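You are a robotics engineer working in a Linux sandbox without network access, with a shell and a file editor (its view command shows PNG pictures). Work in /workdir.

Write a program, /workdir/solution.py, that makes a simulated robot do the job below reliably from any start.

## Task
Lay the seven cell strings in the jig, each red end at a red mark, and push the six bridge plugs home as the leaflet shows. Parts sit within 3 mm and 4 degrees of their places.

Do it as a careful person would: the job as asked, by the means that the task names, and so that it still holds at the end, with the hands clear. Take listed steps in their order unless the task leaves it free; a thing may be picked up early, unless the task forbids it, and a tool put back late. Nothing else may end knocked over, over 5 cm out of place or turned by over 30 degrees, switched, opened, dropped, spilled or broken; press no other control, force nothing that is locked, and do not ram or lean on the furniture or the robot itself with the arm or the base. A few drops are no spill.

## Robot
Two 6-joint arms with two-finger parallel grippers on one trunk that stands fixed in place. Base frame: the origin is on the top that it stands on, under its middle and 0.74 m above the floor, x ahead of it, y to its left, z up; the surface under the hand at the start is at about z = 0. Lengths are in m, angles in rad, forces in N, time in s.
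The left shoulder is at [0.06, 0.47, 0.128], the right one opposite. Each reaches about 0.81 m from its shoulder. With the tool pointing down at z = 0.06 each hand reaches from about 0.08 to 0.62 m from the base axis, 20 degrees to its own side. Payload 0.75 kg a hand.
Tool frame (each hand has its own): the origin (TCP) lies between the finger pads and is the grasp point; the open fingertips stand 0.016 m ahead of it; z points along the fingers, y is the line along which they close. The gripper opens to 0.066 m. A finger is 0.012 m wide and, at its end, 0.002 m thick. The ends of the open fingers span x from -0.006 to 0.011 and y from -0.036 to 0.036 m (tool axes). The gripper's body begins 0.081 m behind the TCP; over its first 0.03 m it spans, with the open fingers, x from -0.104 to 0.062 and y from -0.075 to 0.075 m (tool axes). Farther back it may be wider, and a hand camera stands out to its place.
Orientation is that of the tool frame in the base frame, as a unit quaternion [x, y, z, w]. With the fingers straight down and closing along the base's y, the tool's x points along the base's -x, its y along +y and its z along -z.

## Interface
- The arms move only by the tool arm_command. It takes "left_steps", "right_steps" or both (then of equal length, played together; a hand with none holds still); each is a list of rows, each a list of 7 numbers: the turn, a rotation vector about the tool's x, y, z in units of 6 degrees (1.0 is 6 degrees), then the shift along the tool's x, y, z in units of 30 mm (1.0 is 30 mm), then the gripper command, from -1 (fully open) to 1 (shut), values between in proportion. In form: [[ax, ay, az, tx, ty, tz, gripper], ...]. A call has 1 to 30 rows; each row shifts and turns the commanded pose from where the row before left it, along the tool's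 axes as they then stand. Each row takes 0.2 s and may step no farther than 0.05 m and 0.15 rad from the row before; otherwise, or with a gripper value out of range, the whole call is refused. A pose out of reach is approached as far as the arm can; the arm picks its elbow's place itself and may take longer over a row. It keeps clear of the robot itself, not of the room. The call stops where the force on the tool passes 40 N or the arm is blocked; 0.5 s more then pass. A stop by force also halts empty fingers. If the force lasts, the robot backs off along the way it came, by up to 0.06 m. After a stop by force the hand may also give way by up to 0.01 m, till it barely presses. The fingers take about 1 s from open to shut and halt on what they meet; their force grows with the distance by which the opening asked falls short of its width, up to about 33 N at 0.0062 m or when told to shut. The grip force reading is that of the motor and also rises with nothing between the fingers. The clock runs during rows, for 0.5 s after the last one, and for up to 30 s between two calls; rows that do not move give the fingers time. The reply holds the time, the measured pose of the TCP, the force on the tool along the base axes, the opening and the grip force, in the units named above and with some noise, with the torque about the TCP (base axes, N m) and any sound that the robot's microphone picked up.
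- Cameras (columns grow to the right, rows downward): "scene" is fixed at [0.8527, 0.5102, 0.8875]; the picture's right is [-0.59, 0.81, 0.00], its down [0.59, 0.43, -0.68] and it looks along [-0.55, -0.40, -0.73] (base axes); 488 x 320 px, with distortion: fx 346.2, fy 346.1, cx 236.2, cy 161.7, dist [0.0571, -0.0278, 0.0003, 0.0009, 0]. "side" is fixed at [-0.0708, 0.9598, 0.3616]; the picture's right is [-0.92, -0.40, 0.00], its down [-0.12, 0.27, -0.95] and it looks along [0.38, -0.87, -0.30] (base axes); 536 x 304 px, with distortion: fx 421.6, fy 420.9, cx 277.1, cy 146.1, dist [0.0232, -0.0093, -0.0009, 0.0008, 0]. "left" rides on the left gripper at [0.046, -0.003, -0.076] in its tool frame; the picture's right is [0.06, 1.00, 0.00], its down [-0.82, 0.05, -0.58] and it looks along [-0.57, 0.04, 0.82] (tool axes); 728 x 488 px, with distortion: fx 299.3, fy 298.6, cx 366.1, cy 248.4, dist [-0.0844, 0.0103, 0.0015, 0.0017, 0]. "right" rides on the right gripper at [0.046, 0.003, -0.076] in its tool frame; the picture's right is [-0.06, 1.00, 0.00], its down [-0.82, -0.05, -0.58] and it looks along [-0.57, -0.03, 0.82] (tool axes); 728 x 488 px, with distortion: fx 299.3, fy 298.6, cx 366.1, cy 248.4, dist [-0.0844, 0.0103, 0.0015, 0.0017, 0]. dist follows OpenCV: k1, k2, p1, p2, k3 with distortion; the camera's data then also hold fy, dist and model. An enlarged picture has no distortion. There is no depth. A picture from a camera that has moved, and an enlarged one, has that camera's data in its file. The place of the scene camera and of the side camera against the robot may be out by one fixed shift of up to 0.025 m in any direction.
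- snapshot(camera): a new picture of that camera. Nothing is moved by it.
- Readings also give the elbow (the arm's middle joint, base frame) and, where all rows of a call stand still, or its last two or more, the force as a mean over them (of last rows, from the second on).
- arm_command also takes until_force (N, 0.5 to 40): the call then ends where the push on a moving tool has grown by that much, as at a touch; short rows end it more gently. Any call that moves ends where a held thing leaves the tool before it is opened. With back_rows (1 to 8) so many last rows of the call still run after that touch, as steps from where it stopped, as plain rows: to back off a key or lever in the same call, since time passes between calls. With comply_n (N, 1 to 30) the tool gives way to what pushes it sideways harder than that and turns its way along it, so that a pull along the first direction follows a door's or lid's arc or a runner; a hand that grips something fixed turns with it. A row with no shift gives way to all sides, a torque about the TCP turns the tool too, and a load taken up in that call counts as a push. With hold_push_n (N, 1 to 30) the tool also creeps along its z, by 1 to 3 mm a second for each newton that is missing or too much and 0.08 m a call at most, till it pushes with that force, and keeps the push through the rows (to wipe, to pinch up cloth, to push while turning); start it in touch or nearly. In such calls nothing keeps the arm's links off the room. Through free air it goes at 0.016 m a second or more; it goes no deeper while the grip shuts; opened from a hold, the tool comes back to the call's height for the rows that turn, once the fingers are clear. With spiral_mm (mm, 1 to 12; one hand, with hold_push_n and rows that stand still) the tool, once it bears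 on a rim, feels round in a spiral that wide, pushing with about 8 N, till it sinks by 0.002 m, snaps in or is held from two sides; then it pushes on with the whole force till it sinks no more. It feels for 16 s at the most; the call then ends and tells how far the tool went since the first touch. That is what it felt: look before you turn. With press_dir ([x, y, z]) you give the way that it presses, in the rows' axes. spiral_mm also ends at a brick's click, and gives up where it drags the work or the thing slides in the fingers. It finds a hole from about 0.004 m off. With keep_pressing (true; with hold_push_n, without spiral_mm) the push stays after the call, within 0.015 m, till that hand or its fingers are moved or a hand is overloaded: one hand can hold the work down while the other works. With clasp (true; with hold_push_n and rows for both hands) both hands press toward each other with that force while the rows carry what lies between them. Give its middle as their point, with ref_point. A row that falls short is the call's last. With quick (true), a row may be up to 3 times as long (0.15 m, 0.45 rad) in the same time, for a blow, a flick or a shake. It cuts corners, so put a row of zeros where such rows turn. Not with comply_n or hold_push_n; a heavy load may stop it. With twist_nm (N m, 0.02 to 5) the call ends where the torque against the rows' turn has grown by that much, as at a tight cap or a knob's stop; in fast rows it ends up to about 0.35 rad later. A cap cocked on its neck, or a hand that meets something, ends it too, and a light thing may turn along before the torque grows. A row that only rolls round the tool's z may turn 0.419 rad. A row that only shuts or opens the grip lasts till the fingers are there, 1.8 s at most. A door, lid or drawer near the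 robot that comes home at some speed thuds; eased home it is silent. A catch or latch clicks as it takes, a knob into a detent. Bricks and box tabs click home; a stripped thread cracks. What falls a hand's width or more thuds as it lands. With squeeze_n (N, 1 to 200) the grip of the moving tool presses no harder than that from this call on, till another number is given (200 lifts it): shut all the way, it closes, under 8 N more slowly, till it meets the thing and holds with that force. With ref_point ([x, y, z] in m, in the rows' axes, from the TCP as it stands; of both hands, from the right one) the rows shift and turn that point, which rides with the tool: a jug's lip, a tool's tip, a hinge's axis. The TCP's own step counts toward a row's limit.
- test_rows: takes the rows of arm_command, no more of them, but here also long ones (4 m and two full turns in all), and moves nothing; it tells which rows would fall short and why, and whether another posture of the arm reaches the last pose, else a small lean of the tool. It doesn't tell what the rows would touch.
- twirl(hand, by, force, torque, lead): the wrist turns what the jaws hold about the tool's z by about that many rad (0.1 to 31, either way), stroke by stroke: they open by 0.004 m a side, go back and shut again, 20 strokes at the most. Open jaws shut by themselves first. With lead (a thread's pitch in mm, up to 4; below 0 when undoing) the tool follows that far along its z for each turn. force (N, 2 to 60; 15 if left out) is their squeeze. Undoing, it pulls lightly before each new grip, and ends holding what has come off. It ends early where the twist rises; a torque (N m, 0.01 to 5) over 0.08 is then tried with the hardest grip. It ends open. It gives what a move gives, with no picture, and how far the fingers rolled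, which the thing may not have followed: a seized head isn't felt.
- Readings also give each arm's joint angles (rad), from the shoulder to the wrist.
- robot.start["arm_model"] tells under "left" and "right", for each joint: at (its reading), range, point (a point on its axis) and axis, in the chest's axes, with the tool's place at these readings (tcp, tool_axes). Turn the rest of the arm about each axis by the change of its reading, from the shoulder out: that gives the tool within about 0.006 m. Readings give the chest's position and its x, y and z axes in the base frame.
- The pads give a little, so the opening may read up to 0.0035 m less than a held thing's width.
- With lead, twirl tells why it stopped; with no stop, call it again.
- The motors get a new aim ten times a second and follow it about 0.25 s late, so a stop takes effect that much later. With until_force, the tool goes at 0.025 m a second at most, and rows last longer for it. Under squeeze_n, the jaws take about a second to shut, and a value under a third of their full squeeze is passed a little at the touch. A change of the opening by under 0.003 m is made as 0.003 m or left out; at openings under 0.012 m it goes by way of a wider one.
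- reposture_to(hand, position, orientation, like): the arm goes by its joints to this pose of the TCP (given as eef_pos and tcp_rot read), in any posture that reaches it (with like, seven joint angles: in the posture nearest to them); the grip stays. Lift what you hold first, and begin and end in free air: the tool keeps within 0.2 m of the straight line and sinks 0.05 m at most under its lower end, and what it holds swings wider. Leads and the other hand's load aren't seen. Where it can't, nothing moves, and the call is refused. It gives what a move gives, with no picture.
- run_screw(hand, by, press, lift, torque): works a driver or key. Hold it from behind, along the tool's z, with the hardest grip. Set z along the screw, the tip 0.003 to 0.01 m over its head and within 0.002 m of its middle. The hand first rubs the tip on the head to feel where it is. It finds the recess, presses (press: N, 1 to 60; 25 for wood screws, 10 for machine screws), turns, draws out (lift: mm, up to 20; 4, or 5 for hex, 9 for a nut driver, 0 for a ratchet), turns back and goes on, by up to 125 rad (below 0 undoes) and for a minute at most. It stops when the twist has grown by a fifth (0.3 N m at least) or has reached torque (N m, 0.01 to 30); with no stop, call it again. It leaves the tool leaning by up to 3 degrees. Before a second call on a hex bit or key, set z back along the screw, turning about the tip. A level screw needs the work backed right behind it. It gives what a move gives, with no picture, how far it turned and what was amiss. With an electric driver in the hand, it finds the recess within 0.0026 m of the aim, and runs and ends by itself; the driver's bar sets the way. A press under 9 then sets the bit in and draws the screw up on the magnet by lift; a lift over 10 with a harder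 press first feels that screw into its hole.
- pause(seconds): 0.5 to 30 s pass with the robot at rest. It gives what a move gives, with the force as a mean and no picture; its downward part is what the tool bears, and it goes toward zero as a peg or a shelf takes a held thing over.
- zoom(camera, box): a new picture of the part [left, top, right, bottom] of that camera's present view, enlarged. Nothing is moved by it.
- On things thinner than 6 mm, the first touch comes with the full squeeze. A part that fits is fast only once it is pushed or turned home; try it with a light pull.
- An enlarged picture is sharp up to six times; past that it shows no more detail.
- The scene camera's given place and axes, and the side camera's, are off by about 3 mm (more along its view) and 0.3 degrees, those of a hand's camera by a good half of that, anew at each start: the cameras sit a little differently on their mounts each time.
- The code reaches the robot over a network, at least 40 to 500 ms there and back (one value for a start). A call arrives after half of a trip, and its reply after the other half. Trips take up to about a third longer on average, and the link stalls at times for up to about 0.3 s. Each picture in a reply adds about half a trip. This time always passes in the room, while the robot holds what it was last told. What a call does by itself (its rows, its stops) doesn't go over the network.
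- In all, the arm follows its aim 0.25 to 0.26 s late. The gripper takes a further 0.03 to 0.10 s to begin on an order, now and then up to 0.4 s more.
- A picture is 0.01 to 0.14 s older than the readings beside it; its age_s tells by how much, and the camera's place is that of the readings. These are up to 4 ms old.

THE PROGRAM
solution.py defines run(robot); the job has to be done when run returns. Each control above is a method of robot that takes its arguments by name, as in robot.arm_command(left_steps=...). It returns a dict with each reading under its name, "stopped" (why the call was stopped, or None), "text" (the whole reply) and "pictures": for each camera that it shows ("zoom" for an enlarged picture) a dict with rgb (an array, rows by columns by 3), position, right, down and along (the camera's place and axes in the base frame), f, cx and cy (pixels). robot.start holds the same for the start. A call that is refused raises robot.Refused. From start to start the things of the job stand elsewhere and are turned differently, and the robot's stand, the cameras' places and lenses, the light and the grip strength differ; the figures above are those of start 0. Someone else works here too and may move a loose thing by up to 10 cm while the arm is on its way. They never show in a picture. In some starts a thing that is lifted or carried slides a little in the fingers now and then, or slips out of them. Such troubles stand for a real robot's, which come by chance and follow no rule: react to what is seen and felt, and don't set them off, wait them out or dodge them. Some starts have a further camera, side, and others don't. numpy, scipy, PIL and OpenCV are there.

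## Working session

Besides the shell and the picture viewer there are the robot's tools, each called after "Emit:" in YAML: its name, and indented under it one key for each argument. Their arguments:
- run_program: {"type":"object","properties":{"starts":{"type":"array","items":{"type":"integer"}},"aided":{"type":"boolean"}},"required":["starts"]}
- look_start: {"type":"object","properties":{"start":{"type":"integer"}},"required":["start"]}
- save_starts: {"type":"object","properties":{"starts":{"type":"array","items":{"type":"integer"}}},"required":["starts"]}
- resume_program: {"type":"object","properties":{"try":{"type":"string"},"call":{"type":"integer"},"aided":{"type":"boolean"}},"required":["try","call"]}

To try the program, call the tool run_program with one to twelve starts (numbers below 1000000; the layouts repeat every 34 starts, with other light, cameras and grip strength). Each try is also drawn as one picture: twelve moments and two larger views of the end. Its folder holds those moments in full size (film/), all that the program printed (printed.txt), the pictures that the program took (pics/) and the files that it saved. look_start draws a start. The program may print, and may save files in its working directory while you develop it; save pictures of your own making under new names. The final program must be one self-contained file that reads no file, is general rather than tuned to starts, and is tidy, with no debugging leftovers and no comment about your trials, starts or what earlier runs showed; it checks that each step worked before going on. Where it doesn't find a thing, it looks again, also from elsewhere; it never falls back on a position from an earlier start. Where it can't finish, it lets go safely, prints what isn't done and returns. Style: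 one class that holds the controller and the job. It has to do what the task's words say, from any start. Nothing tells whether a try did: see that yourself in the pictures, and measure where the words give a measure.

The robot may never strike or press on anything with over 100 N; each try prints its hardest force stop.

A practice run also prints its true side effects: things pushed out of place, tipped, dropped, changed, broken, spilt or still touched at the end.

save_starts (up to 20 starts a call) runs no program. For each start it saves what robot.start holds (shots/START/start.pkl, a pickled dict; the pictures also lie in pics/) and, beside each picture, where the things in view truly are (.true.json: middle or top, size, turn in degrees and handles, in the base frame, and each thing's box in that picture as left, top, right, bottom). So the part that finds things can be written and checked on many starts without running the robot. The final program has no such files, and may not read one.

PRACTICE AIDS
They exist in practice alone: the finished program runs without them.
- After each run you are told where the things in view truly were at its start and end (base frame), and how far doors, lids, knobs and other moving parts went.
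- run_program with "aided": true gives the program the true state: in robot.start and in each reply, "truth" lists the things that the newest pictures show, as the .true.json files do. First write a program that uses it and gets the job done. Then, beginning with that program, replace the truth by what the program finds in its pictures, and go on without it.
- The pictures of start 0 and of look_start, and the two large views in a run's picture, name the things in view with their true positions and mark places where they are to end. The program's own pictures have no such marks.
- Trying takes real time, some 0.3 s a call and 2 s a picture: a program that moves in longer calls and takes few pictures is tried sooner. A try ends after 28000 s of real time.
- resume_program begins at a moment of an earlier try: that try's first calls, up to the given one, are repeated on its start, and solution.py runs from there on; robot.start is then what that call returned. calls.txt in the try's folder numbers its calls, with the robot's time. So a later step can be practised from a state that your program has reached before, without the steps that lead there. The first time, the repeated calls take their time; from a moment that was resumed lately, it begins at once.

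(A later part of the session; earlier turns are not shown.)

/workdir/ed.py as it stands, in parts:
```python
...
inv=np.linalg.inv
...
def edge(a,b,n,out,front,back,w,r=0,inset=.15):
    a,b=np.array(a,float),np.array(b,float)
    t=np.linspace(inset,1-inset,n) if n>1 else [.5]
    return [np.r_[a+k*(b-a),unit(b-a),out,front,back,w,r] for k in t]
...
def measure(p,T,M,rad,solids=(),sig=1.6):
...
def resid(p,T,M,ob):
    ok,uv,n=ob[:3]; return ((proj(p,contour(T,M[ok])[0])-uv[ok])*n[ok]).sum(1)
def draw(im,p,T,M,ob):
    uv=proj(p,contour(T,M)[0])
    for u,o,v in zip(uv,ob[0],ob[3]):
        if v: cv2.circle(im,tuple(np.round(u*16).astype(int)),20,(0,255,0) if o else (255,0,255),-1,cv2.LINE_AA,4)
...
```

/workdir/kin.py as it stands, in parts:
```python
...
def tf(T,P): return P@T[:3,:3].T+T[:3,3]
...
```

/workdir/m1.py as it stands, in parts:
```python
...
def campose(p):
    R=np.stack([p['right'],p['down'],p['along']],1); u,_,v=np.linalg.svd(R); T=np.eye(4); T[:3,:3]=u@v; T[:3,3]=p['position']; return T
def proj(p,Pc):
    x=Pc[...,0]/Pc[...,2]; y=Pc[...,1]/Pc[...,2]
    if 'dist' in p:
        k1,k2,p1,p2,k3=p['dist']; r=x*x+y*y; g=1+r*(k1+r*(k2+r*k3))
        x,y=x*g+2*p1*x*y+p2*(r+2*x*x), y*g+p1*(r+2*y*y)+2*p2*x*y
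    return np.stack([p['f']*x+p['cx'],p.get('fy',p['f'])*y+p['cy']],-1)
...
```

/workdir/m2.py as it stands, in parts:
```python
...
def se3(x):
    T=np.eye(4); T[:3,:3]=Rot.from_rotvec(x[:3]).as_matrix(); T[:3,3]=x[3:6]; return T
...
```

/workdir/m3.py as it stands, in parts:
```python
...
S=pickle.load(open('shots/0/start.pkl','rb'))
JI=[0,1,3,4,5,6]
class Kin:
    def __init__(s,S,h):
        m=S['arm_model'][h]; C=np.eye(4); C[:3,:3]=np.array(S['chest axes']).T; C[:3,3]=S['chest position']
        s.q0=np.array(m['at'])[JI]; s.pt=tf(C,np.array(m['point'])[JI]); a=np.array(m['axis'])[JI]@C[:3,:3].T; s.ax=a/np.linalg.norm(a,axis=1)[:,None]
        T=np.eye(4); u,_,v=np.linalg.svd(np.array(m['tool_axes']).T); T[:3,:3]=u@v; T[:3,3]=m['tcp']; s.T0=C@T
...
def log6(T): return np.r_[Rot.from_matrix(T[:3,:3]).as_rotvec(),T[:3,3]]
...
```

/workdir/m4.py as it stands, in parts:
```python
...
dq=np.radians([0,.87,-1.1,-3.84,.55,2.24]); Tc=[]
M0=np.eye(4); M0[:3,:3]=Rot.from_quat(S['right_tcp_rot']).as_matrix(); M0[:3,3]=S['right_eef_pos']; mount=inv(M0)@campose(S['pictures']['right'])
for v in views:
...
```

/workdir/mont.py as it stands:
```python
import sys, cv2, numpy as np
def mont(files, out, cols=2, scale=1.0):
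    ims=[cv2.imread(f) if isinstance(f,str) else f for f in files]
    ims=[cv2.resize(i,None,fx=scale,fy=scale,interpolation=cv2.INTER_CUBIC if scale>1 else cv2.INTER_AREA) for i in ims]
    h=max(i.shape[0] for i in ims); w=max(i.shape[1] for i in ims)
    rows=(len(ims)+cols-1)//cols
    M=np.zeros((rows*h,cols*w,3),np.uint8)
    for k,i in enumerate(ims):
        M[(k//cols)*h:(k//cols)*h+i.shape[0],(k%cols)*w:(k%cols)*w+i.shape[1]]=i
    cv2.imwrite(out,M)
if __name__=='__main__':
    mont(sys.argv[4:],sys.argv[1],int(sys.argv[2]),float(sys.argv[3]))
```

View /workdir/v/a.png

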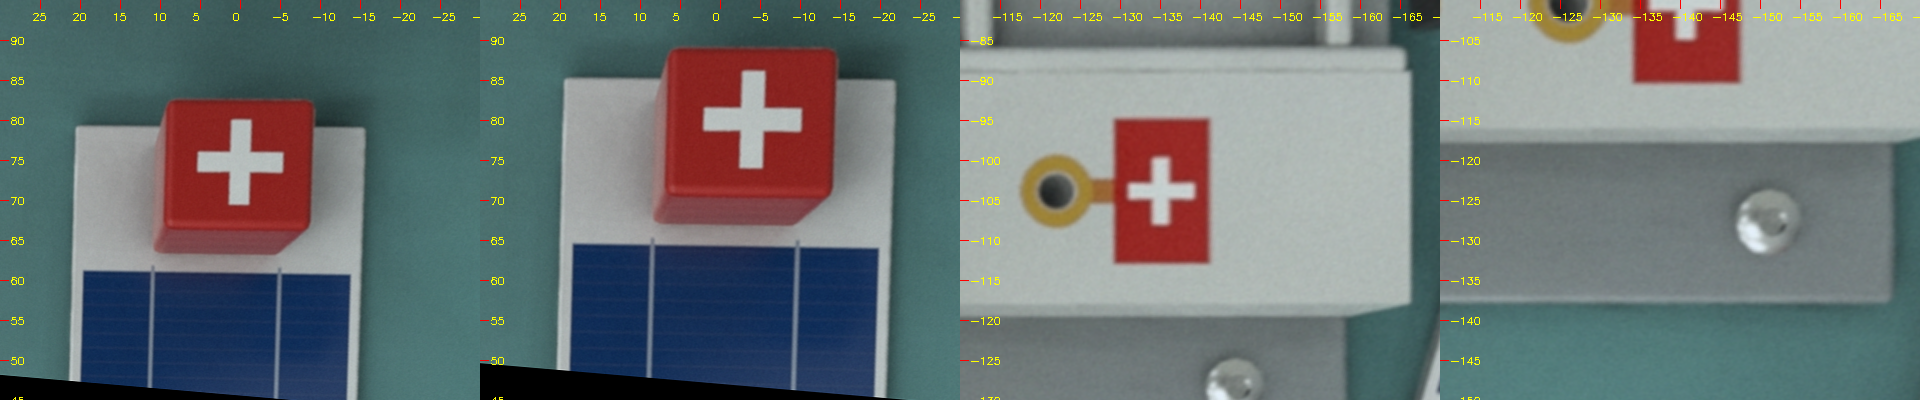

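```bash
cd /workdir; cat > m6.py <<'E'
from ed import *
from mont import mont
from m3 import Kin,JI,S,log6
np.set_printoptions(precision=2, suppress=True, linewidth=170)
LUM=np.ones(3)/3
def model(a,w):
    a=a*1e-3; o=[]
    for s in(1,-1):
        m=np.array([1,s,1]); A=np.array([.009,w/2,.016]); B=A+[-a[0],0,0]; A2=A+[0,a[1],0]
        o+=edge(A*m,B*m,5,[0,-s,.3],O,O,LUM,inset=.2)
        o+=edge(B*m,(B+[-a[2],a[3],-.03])*m,10,[-.3,-s,0],O,O,LUM,inset=.1)
        o+=edge(A2*m,(A2+[a[4],a[5],-.03])*m,10,[1,0,.3],O,O,LUM,inset=.1)
    return np.array(o)
def given(d,h):
    m=d['arm_model'][h]; K=Kin(d,h); return inv(K.T0)@campose(d['pictures'][h])
L=pickle.load(open('runs/006_start0/log.pkl','rb'))[-6:-1]
G=inv(given(S,'right')); ws=[l['read']['right_grip_width'] for l in L]; print(ws)
a=np.array([10,2,5,0,9,9.]); t=np.zeros(3)
for rad in(12,9,6,4,3,2):
    ob=[measure(l['pic'],G@se3(np.r_[0,0,0,t*1e-3]),model(a,w),rad) for l,w in zip(L,ws)]
    r=least_squares(lambda x:np.concatenate([resid(l['pic'],G@se3(np.r_[0,0,0,x[6:]*1e-3]),model(x[:6],w),o) for l,w,o in zip(L,ws,ob)]+[(x-np.r_[10,2,5,0,9,9,0,0,0])*.1]),np.r_[a,t],loss='cauchy',f_scale=rad/4); a,t=r.x[:6],r.x[6:]
print(a,t,np.median(abs(r.fun)))
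ims=[]
for l,w,o in list(zip(L,ws,ob))[::3]:
    im=l['pic']['rgb'].copy(); draw(im,l['pic'],G@se3(np.r_[0,0,0,t*1e-3]),model(a,w),o); ims.append(im[120:330,130:600,::-1].copy())
M=model(a,.066)
for h in('left','right'):
    ts=[];gs=[]
    for s in range(34):
        d=pickle.load(open(f'shots/{s}/start.pkl','rb')); p=d['pictures'][h]; G=inv(given(d,h)); t=np.zeros(3); gs.append(log6(inv(G))*1e3)
        for rad in(14,9,6,4,3,2):
            o=measure(p,G@se3(np.r_[0,0,0,t*1e-3]),M,rad); r=least_squares(lambda x:resid(p,G@se3(np.r_[0,0,0,x*1e-3]),M,o),t,loss='cauchy',f_scale=rad/4); t=r.x
        ts.append(np.r_[t,np.median(abs(r.fun))])
    ts=np.array(ts); gs=np.array(gs); print(h,ts.mean(0),ts.std(0),abs(ts).max(0),'given',gs.mean(0),gs.std(0),'true pos',(gs[:,3:]-ts[:,:3]).std(0))
# leaflet board, rectified with trial slopes
par,xs,V,PC=pickle.load(open('ba.pkl','rb'))
Tl=se3(np.array([0,0,np.radians(-1),.571,.127,0]))
for k in(1,5,0):
    p,C=PC[k]; im=p['rgb'].copy()
    for top,col in((.03,(255,0,0)),(.06,(0,255,0)),(.0965,(0,0,255))):
        for y in(-.21,.21):
            P=np.linspace([-.0965,y,0],[top,y,.265],20); P=tf(inv(C)@Tl,P); P=P[np.hypot(P[:,0],P[:,1])<1.6*P[:,2]]
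            if len(P): cv2.polylines(im,[np.round(proj(p,P)).astype(np.int32)],False,col)
    P=tf(inv(C)@Tl,np.linspace([-.0965,-.21,0],[-.0965,.21,0],20)); cv2.polylines(im,[np.round(proj(p,P)).astype(np.int32)],False,(255,0,255))
    if k==5:
        for z,r in((0,.04),(.03,.04),(.1,.02),(.2,.02)):
            t=np.linspace(0,6.28,30); P=tf(inv(C),np.c_[r*np.cos(t),r*np.sin(t),t*0+z]); cv2.polylines(im,[np.round(proj(p,P)).astype(np.int32)],False,(255,255,0))
    ims.append(im[...,::-1].copy())
p=S['pictures']['side']; C=campose(p); im=p['rgb'].copy()
for top,col in((.03,(255,0,0)),(.06,(0,255,0)),(.0965,(0,0,255))):
    P=tf(inv(C)@Tl,np.array([[-.0965,.21,0],[top,.21,.265],[top,-.21,.265],[-.0965,-.21,0]])); cv2.polylines(im,[np.round(proj(p,P)).astype(np.int32)],True,col)
ims[-1]=im[...,::-1].copy()
mont([np.vstack(ims[:2])]+ims[2:],'v/a.png',2,1)
E
python3 m6.py
```

```text
[0.066, 0.05, 0.033, 0.023, 0.0129]
[ 9.63  2.23 10.98  3.01  6.21 12.42] [-0.65 -0.71  0.26] 0.13007071149010108
left [-0.57 -0.25  0.67  0.17] [1.64 1.05 1.73 0.05] [4.84 2.46 3.65 0.31] given [-490.1  -461.82 1459.75   46.47   -2.77  -76.01] [0.88 0.86 0.86 0.34 0.42 0.14] true pos [1.59 0.93 1.7 ]
right [-0.99 -0.5  -0.31  0.15] [1.21 1.26 1.64 0.06] [4.15 3.03 3.98 0.35] given [-468.94 -498.15 1574.68   46.45    2.74  -76.98] [0.83 0.89 0.82 0.39 0.44 0.15] true pos [1.16 1.1  1.62]
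```

View /workdir/v/a.png

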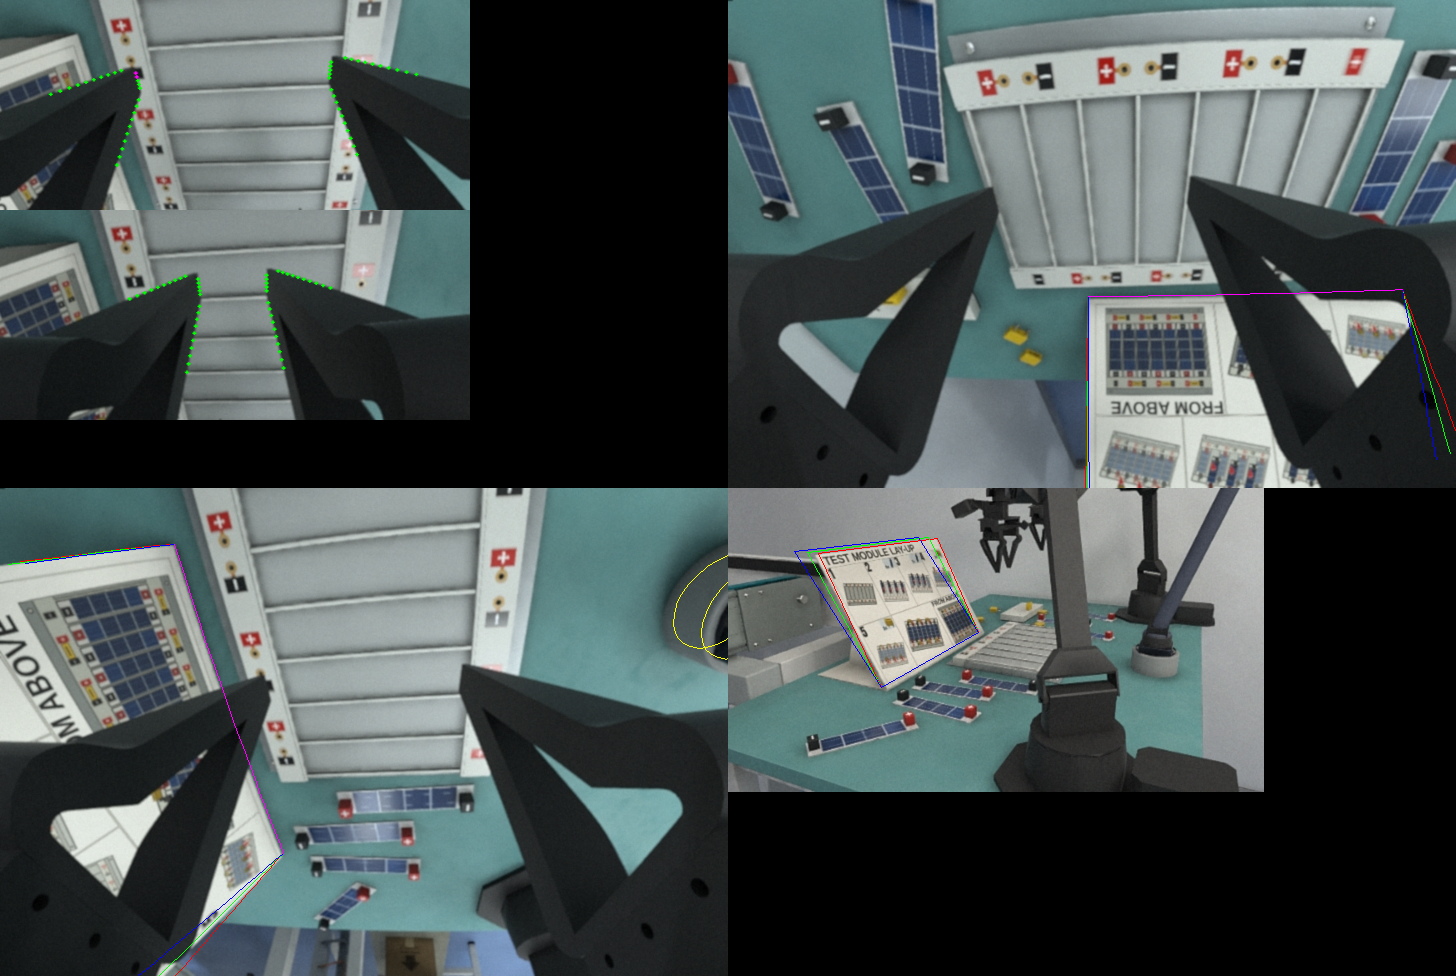

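```bash
cd /workdir && ls && cat base.py && cat kin.py && cat m3.py | head -80
```

```text
ba.pkl
base.py
ed.py
jigfit.pkl
kin.py
m1.py
m2.py
m3.py
m4.py
m5.py
m6.py
mont.py
pics
runs
shots
solution.py
start0
truth.py
v
import numpy as np, cv2, pickle, time
from scipy.spatial.transform import Rotation as Rot
np.set_printoptions(precision=4, suppress=True, linewidth=170)
def pose(p,R):
    T=np.eye(4); T[:3,:3]=R; T[:3,3]=p; return T
def down(yaw=0,tilt=0):
    return Rot.from_euler('z',yaw,degrees=True).as_matrix()@np.diag([-1.,1,-1])@Rot.from_euler('y',tilt,degrees=True).as_matrix()
class B:
    def __init__(s,robot):
        s.r=robot; s.last=robot.start; s.cmd={h:s.meas(h) for h in('left','right')}; s.g={'left':-1,'right':-1}; s.log=[]
    def meas(s,h):
        return pose(s.last[h+'_eef_pos'],Rot.from_quat(s.last[h+'_tcp_rot']).as_matrix())
    def rows(s,h,T,step=0.03,ang=0.12,g=None):
        A=s.cmd[h]; d=T[:3,3]-A[:3,3]; rv=Rot.from_matrix(A[:3,:3].T@T[:3,:3]).as_rotvec()
        n=max(1,int(np.ceil(max(np.linalg.norm(d)/step,np.linalg.norm(rv)/ang))))
        out=[];R=A[:3,:3]
        if g is not None: s.g[h]=g
        for i in range(n):
            out.append([*map(float,rv/n/np.radians(6)),*map(float,R.T@d/n/0.03),float(s.g[h])]); R=R@Rot.from_rotvec(rv/n).as_matrix()
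        s.cmd[h]=T.copy()
        return out
    def go(s,h,T,step=0.03,ang=0.12,g=None,still=0,**k):
        rows=s.rows(h,T,step,ang,g)+[[0,0,0,0,0,0,float(s.g[h])]]*still
        for i in range(0,len(rows),30):
            t=time.time(); s.last=s.r.arm_command(**{h+'_steps':rows[i:i+30]},**k); s.dt=time.time()-t
        s.rep(h); return s.last
    def rep(s,h,tag=''):
        M=s.meas(h);C=s.cmd[h]
        print(tag,'t',s.last['time'],'cmd',C[:3,3],'err mm',np.round(1e3*(M[:3,3]-C[:3,3]),1),'deg',np.round(np.degrees(Rot.from_matrix(M[:3,:3]@C[:3,:3].T).as_rotvec()),2),'F',s.last[h+'_force'],'w',s.last[h+'_grip_width'],s.last['stopped'] or '')
    def snap(s,h,tag=''):
        r=s.r.snapshot(camera=h); p=r['pictures'][h]
        s.log.append(dict(tag=tag,hand=h,pic=p,read={k:v for k,v in s.last.items() if k not in('pictures',)},cmd=s.cmd.get(h),snapread={k:v for k,v in r.items() if k!='pictures'}))
        return p
    def save(s):
        pickle.dump(s.log,open('log.pkl','wb'))
    def zoom(s,h,box,tag=''):
        r=s.r.zoom(camera=h,box=box); p=r['pictures']['zoom']
        s.log.append(dict(tag=tag,hand=h,pic=p,zoom=box,read={k:v for k,v in s.last.items() if k not in('pictures',)},cmd=s.cmd.get(h),truth=r.get('truth')))
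        return p
JI=[0,1,3,4,5,6]
inv=np.linalg.inv
def tf(T,P): return P@T[:3,:3].T+T[:3,3]
class Kin:
    def __init__(s,S,h):
        m=S['arm_model'][h]; C=np.eye(4); C[:3,:3]=np.array(S['chest axes']).T; C[:3,3]=S['chest position']
        s.q0=np.array(m['at'])[JI]; s.pt=tf(C,np.array(m['point'])[JI]); a=np.array(m['axis'])[JI]@C[:3,:3].T; s.ax=a/np.linalg.norm(a,axis=1)[:,None]
        T=np.eye(4); u,_,v=np.linalg.svd(np.array(m['tool_axes']).T); T[:3,:3]=u@v; T[:3,3]=m['tcp']; s.T0=C@T
    def fk(s,q,full=False):
        T=np.eye(4); P=[];A=[]
        for j in range(6):
            P.append(tf(T,s.pt[j])); A.append(T[:3,:3]@s.ax[j])
            E=np.eye(4); E[:3,:3]=cv2.Rodrigues(s.ax[j]*(q[j]-s.q0[j]))[0]; E[:3,3]=s.pt[j]-E[:3,:3]@s.pt[j]; T=T@E
        return (T@s.T0,np.array(P),np.array(A)) if full else T@s.T0
    def jac(s,q):
        T,P,A=s.fk(q,True); return T,np.c_[np.cross(A,T[:3,3]-P),A].T
    def ik(s,G,q):
        q=q.copy()
        for i in range(40):
            T,J=s.jac(q); e=np.r_[G[:3,3]-T[:3,3],cv2.Rodrigues(G[:3,:3]@T[:3,:3].T)[0].ravel()]
            if abs(e).max()<1e-6: break
            d=np.linalg.solve(J.T@J+1e-5*np.eye(6),J.T@e); q+=d/max(1,abs(d).max()/.3)
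        return q
from m2 import *
S=pickle.load(open('shots/0/start.pkl','rb'))
JI=[0,1,3,4,5,6]
class Kin:
    def __init__(s,S,h):
        m=S['arm_model'][h]; C=np.eye(4); C[:3,:3]=np.array(S['chest axes']).T; C[:3,3]=S['chest position']
        s.q0=np.array(m['at'])[JI]; s.pt=tf(C,np.array(m['point'])[JI]); a=np.array(m['axis'])[JI]@C[:3,:3].T; s.ax=a/np.linalg.norm(a,axis=1)[:,None]
        T=np.eye(4); u,_,v=np.linalg.svd(np.array(m['tool_axes']).T); T[:3,:3]=u@v; T[:3,3]=m['tcp']; s.T0=C@T
    def fk(s,q,full=False):
        T=np.eye(4); P=[];A=[]
        for j in range(6):
            P.append(tf(T,s.pt[j])); A.append(T[:3,:3]@s.ax[j])
            E=np.eye(4); E[:3,:3]=cv2.Rodrigues(s.ax[j]*(q[j]-s.q0[j]))[0]; E[:3,3]=s.pt[j]-E[:3,:3]@s.pt[j]; T=T@E
        return (T@s.T0,np.array(P),np.array(A)) if full else T@s.T0
def log6(T): return np.r_[Rot.from_matrix(T[:3,:3]).as_rotvec(),T[:3,3]]
inv=np.linalg.inv
if __name__=='__main__':
    K=Kin(S,'right')
    L=pickle.load(open('runs/004_start0/log.pkl','rb')); par,Ts=pickle.load(open('jigfit.pkl','rb'))
    for i in Ts:
        r=L[i]['read']; q=np.array(r['right_joint angles'])[JI]; M=np.eye(4); M[:3,:3]=Rot.from_quat(r['right_tcp_rot']).as_matrix(); M[:3,3]=r['right_eef_pos']
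        print(q,np.round(log6(inv(M)@K.fk(q))*1e3,1), np.round(log6(inv(M)@campose(L[i]['pic']))*1e3,1))
    for mode in (0,1):
        def f(x):
            J=se3(np.r_[0,0,x[6:10]]); out=[]
            for i in Ts:
                q=np.array(L[i]['read']['right_joint angles'])[JI]
                Tc=K.fk(q+x[:6])@inv(K.fk(q))@campose(L[i]['pic'])@se3(x[11:17]); Tm=Ts[i].copy(); Tm[:3,3]*=(45/46,1)[mode]
                e=log6(inv(Tc)@J@inv(Tm)); out+=[np.degrees(e[:3])*3,e[3:]*1e3]
            return np.r_[np.concatenate(out),x[:6]/.05,x[11:14]/.003,x[14:17]/.0015]
        r=least_squares(f,np.r_[np.zeros(7),.3,0,.02,1,np.zeros(6)]); print(r.cost,np.degrees(r.x[:6]),r.x[6:]); print(np.round(r.fun[:54].reshape(-1,6)/[3,3,3,1,1,1],2))
```

```bash
cd /workdir && cat ed.py && cat m1.py && cat m2.py && cat truth.py
```

```text
import numpy as np, cv2, pickle
from scipy import ndimage as ndi
from scipy.optimize import least_squares
from scipy.spatial import ConvexHull
from scipy.spatial.transform import Rotation as Rot
from m1 import campose,proj,tf,rays,onplane,reds
from m2 import se3
inv=np.linalg.inv
X,Y,Z=np.eye(3); O=np.zeros(3)
def unit(v): return v/np.maximum(np.linalg.norm(v,axis=-1,keepdims=True),1e-12)
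def edge(a,b,n,out,front,back,w,r=0,inset=.15):
    a,b=np.array(a,float),np.array(b,float)
    t=np.linspace(inset,1-inset,n) if n>1 else [.5]
    return [np.r_[a+k*(b-a),unit(b-a),out,front,back,w,r] for k in t]
def rect(c,a,b,w,n=(3,3),N=Z):
    c=np.array(c,float);o=[]
    for u,v,k in((a,b,n[0]),(-a,b,n[0]),(b,a,n[1]),(-b,a,n[1])): o+=edge(c+u-v,c+u+v,k,unit(u),N,-N,w,inset=.2) if k else []
    return o
def ring(c,r,w,n=10):
    o=[]
    for t in np.arange(n)*2*np.pi/n:
        u=np.array([np.cos(t),np.sin(t),0]); o.append(np.r_[np.array(c)+r*u,np.cross(Z,u),u,Z,-Z,w,0])
    return o
def box(c,h,r,w,n=5,skip=None):
    o=[];E=np.eye(3);h=np.array(h)-r
    for i in range(3):
        j,k=(i+1)%3,(i+2)%3
        for s in(1,-1):
            for t in(1,-1):
                N1,N2=s*E[j],t*E[k]; m=np.array(c)+N1*h[j]+N2*h[k]
                if skip is not None and (N1+N2)@skip>0: continue
                for f,b in((N1,N2),(N2,N1)): o+=edge(m-E[i]*h[i],m+E[i]*h[i],n,N1+N2,f,b,w,r,.12)
    return o
def hull(P): return ConvexHull(np.array(P)).equations
def cuboid(c,h): return hull(np.array(c)+np.array(h)*np.array([[i,j,k] for i in(1,-1) for j in(1,-1) for k in(1,-1)]))
def contour(T,M):
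    P=tf(T,M[:,:3]); R=T[:3,:3]; D=M[:,3:6]@R.T; n=unit(np.cross(D,P)); n*=np.where((n*(M[:,6:9]@R.T)).sum(1)<-1e-9,-1,1)[:,None]
    return P+n*M[:,18:19],D,n
def hidden(P,solids):
    out=np.zeros(len(P),bool); Q=P-unit(P)*.0008
    for T,eq in solids:
        n=eq[:,:3]@T[:3,:3].T; d=eq[:,3]-n@T[:3,3]; a=Q@n.T
        with np.errstate(divide='ignore',invalid='ignore'): t=-d/a
        out|=np.where(a<0,t,0).max(1).clip(0)<np.where(a>0,t,1).min(1).clip(None,1)
    return out
def measure(p,T,M,rad,solids=(),sig=1.6):
    im=p['rgb'].astype(np.float32); H,W=im.shape[:2]
    P,D,N=contour(T,M); v=-unit(P); R=T[:3,:3]
    uv=proj(p,P); vis=((M[:,9:12]@R.T*v).sum(1)>=0)&((M[:,12:15]@R.T*v).sum(1)<=0)&(P[:,2]>.01)&(np.hypot(P[:,0],P[:,1])<1.7*P[:,2])&(uv>5).all(1)&(uv<(W-5,H-5)).all(1)&~hidden(P,solids)
    t=unit(proj(p,P+1e-4*D)-uv); n=np.c_[t[:,1],-t[:,0]]; n*=np.sign((n*(proj(p,P+1e-4*N)-uv)).sum(1))[:,None]
    s=np.arange(-rad-1.5,rad+1.6,.5)
    pts=(uv[:,None,None]+s[None,:,None,None]*n[:,None,None]+np.array([-1.5,0,1.5])[None,None,:,None]*t[:,None,None]).reshape(len(M),-1,2).clip(-1e4,1e4).astype(np.float32)
    c=cv2.remap(im,pts,None,cv2.INTER_LINEAR).reshape(len(M),len(s),3,3).mean(2)
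    gc=ndi.gaussian_filter1d(c,sig,axis=1,order=1)*2; w=M[:,15:18]
    g=np.where(w.any(1)[:,None],(gc*w[:,None]).sum(2),np.linalg.norm(gc,axis=2)/1.7)
    k=np.argmax(g[:,3:-3],1)+3; i=np.arange(len(M)); a,b,c=g[i,k-1],g[i,k],g[i,k+1]
    d=s[k]+.5*np.clip(.5*(a-c)/np.minimum(a-2*b+c,-1e-6),-1,1)
    return vis&(b>2.5)&(b>=a)&(b>=c),uv+d[:,None]*n,n,vis
def resid(p,T,M,ob):
    ok,uv,n=ob[:3]; return ((proj(p,contour(T,M[ok])[0])-uv[ok])*n[ok]).sum(1)
def draw(im,p,T,M,ob):
    uv=proj(p,contour(T,M)[0])
    for u,o,v in zip(uv,ob[0],ob[3]):
        if v: cv2.circle(im,tuple(np.round(u*16).astype(int)),20,(0,255,0) if o else (255,0,255),-1,cv2.LINE_AA,4)
def fingers(w,m=.0015):
    return [hull([[x+m*np.sign(x),s*(w/2+y),z] for z,xs,ys in((.016+m,(-.003,.0095),(-m,.002+m)),(-.04,(-.016,.029),(-m,.02+m)),(-.075,(-.03,.036),(-m,.03+m))) for x in xs for y in ys]) for s in(1,-1)]
def acquire(p,items,rad,step):
    "common image shift that suits (T, M, solids) best"
    im=cv2.GaussianBlur(p['rgb'].astype(np.float32),(0,0),step); G=np.stack([cv2.Sobel(im,-1,1,0),cv2.Sobel(im,-1,0,1)],2)/8*step
    H,W=im.shape[:2]; s=np.arange(-rad,rad+.1,step); dx,dy=np.meshgrid(s,s); tot=0
    for T,M,sol in items:
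        ok,_,n,vis=measure(p,T,M,1,sol); uv=proj(p,contour(T,M)[0])[vis]; n=n[vis]; w=M[vis,15:18]
        if not vis.any(): continue
        g=G[np.round(uv[:,1,None,None]+dy).astype(int).clip(0,H-1),np.round(uv[:,0,None,None]+dx).astype(int).clip(0,W-1)]
        g=np.einsum('nijkc,nk->nijc',g,n); v=np.where(w.any(1)[:,None,None],np.einsum('nijc,nc->nij',g,w),np.linalg.norm(g,axis=3)/3)
        tot=tot+np.tanh(v/10).sum(0)
    k=np.unravel_index(np.argmax(tot),dx.shape); return dx[k],dy[k]
import numpy as np, cv2, pickle
from scipy.spatial.transform import Rotation as Rot
from scipy.optimize import least_squares
from scipy import ndimage as ndi
np.set_printoptions(precision=4, suppress=True, linewidth=170)
def campose(p):
    R=np.stack([p['right'],p['down'],p['along']],1); u,_,v=np.linalg.svd(R); T=np.eye(4); T[:3,:3]=u@v; T[:3,3]=p['position']; return T
def proj(p,Pc):
    x=Pc[...,0]/Pc[...,2]; y=Pc[...,1]/Pc[...,2]
    if 'dist' in p:
        k1,k2,p1,p2,k3=p['dist']; r=x*x+y*y; g=1+r*(k1+r*(k2+r*k3))
        x,y=x*g+2*p1*x*y+p2*(r+2*x*x), y*g+p1*(r+2*y*y)+2*p2*x*y
    return np.stack([p['f']*x+p['cx'],p.get('fy',p['f'])*y+p['cy']],-1)
def tf(T,P): return P@T[:3,:3].T+T[:3,3]
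def rays(p,uv):
    K=np.array([[p['f'],0,p['cx']],[0,p.get('fy',p['f']),p['cy']],[0,0,1]])
    n=cv2.undistortPointsIter(np.asarray(uv,float).reshape(-1,1,2),K,np.array(p.get('dist',np.zeros(5))),None,None,(3,30,1e-9)).reshape(-1,2)
    return np.c_[n,np.ones(len(n))]
def onplane(p,T,uv,z):
    d=rays(p,uv)@T[:3,:3].T; return T[:3,3]+d*((z-T[2,3])/d[:,2:3])
def reds(p):
    im=p['rgb'].astype(np.float32); r,g,b=cv2.split(im)
    m=((r-np.maximum(g,b))/(r+g+b+30)>0.10)&(g<b*1.35+8)
    m=ndi.binary_fill_holes(cv2.morphologyEx(m.astype(np.uint8),cv2.MORPH_CLOSE,np.ones((3,3))))
    n,l,st,c=cv2.connectedComponentsWithStats(m.astype(np.uint8))
    return c[1:][st[1:,4]>25], st[1:][st[1:,4]>25]
if __name__=='__main__':
    L=pickle.load(open('runs/004_start0/log.pkl','rb'))
    for i in (1,2,9):
        p=L[i]['pic']; c,st=reds(p); P=onplane(p,campose(p),c,0.02)
        print(i); print(np.c_[c,st[:,4],P])
from m1 import *
def se3(x):
    T=np.eye(4); T[:3,:3]=Rot.from_rotvec(x[:3]).as_matrix(); T[:3,3]=x[3:6]; return T
def rect(c,a,b,w,n=3):
    "edges of a rectangle; rows: point(3), outward normal(3), colour weights(3) (value rises outward)"
    out=[];c,a,b=map(np.array,(c,a,b))
    for u,v in((a,b),(-a,b),(b,a),(-b,a)):
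        for t in np.linspace(-.6,.6,n): out.append(np.r_[c+u+t*v,u/np.linalg.norm(u),w])
    return out
def circ(c,r,w,n=10):
    return [np.r_[np.array(c)+r*np.array([np.cos(t),np.sin(t),0]),np.cos(t),np.sin(t),0,w] for t in np.arange(n)*2*np.pi/n]
def jig(par):
    P,D,s,ma,mb,rr=par; out=[]
    for e in(-1,1):
        for i in range(7): out+=rect([e*D,(i-3)*P,0],[ma,0,0],[0,mb,0],[0,.5,.5],4)
        for j in range(3):
            y=(2*j-3+(1.5 if e>0 else .5))*P
            for k in(-1,1): out+=circ([e*D,y+k*s,0],rr,[0,0,1])
    return np.array(out)
def measure(p,T,M,rad,mask=None):
    im=p['rgb'].astype(np.float32); H,W=im.shape[:2]
    Pc=tf(T,M[:,:3]); uv=proj(p,Pc)
    tg=np.cross(M[:,3:6],[0,0,1]); t=proj(p,tf(T,M[:,:3]+1e-4*tg))-uv; t/=np.linalg.norm(t,axis=1)[:,None]
    n=np.c_[t[:,1],-t[:,0]]; o=proj(p,tf(T,M[:,:3]+1e-4*M[:,3:6]))-uv; n*=np.sign((n*o).sum(1))[:,None]
    s=np.arange(-rad-1.5,rad+1.6,.5)
    pts=uv[:,None,None]+s[None,:,None,None]*n[:,None,None]+np.array([-1,0,1])[None,None,:,None]*t[:,None,None]
    v=cv2.remap(im,pts[...,0].reshape(len(M),-1).astype(np.float32),pts[...,1].reshape(len(M),-1).astype(np.float32),cv2.INTER_LINEAR).reshape(len(M),len(s),3,3).mean(2)
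    f=(v*M[:,None,6:9]).sum(2); g=ndi.gaussian_filter1d(f,1.6,axis=1,order=1)*2
    k=np.argmax(g[:,3:-3],1)+3; i=np.arange(len(M)); a,b,c=g[i,k-1],g[i,k],g[i,k+1]
    d=s[k]+.5*np.clip(.5*(a-c)/np.minimum(a-2*b+c,-1e-6),-1,1)
    ok=(b>6)&(b>=a)&(b>=c)&(Pc[:,2]>0)&(uv[:,0]>5)&(uv[:,0]<W-5)&(uv[:,1]>5)&(uv[:,1]<H-5)&(f[:,-1]>60)&(np.hypot(Pc[:,0],Pc[:,1])<1.7*Pc[:,2])
    return ok,uv+d[:,None]*n,n
def fit(p,T,M,rads=(5,3,2,1.5)):
    for rad in rads:
        ok,uv,n=measure(p,T,M,rad)
        f=lambda x:((proj(p,tf(T@se3(x),M[ok,:3]))-uv[ok])*n[ok]).sum(1)
        r=least_squares(f,np.zeros(6),loss='cauchy',f_scale=rad/5,x_scale=[.01,.01,.01,.001,.001,.001]); T=T@se3(r.x)
    return T,ok,uv,n,r.fun
def init(p,par,J):
    P,D=par[:2]
    R=np.array([[-D,(i-3)*P,0] for i in(0,2,4,6)]+[[D,(i-3)*P,0] for i in(1,3,5)])
    c,st=reds(p); Tc=campose(p); W=onplane(p,Tc,c,0.02); RW=tf(J,R)
    d=np.linalg.norm(W[:,None,:2]-RW[None,:,:2],axis=2); j=d.argmin(0); ok=d.min(0)<0.03
    T0=np.linalg.inv(Tc)@J
    f=lambda x:np.r_[(proj(p,tf(se3(x)@T0,R[ok]))-c[j[ok]]).ravel(),x[:3]/.05,x[3:]/.01]
    r=least_squares(f,np.zeros(6),loss='soft_l1')
    return se3(r.x)@T0
if __name__=='__main__':
    L=pickle.load(open('runs/004_start0/log.pkl','rb'))
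    par=np.array([.046,.106,.0095,.009,.006,.0045]); J=se3(np.array([0,0,0,.298,.005,.02]))
    Ts={}
    for i in (1,2,3,4,5,7,9,10,11): Ts[i]=init(L[i]['pic'],par,J)
    for it in range(4):
        obs={}
        for i in Ts:
            Ts[i],ok,uv,n,res=fit(L[i]['pic'],Ts[i],jig(par),(5,3,2) if it<2 else (2,)); obs[i]=ok,uv,n
            if it==3: print(i,ok.sum(),np.median(abs(res)))
        ks=list(Ts)
        def f(x):
            M=jig(np.r_[par[0],x[:5]]); return np.concatenate([((proj(L[i]['pic'],tf(Ts[i]@se3(x[5+6*k:11+6*k]),M[obs[i][0],:3]))-obs[i][1][obs[i][0]])*obs[i][2][obs[i][0]]).sum(1) for k,i in enumerate(ks)])
        r=least_squares(f,np.r_[par[1:],np.zeros(6*len(ks))],loss='cauchy',f_scale=.4,x_scale=1e-3,max_nfev=30); par[1:]=r.x[:5]
        for k,i in enumerate(ks): Ts[i]=Ts[i]@se3(r.x[5+6*k:11+6*k])
        print(par*1e3,np.median(abs(r.fun)))
    pickle.dump((par,Ts),open('jigfit.pkl','wb'))
    for i in Ts:
        Jw=campose(L[i]['pic'])@Ts[i]; print(i,L[i]['tag'],Jw[:3,3],np.degrees(Rot.from_matrix(Jw[:3,:3]).as_rotvec()), 'cam dz',np.linalg.inv(Ts[i])[:3,3]-L[i]['pic']['position'])
import json,numpy as np
def things(s):
    th={}
    for c in ['scene','left','right','side']:
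        try: d=json.load(open(f'/workdir/shots/{s}/pics/000_{c}.true.json'))
        except: continue
        for t in d['things']: th[(t['name'],tuple(t['centre']))]=t
    return list(th.values())
```

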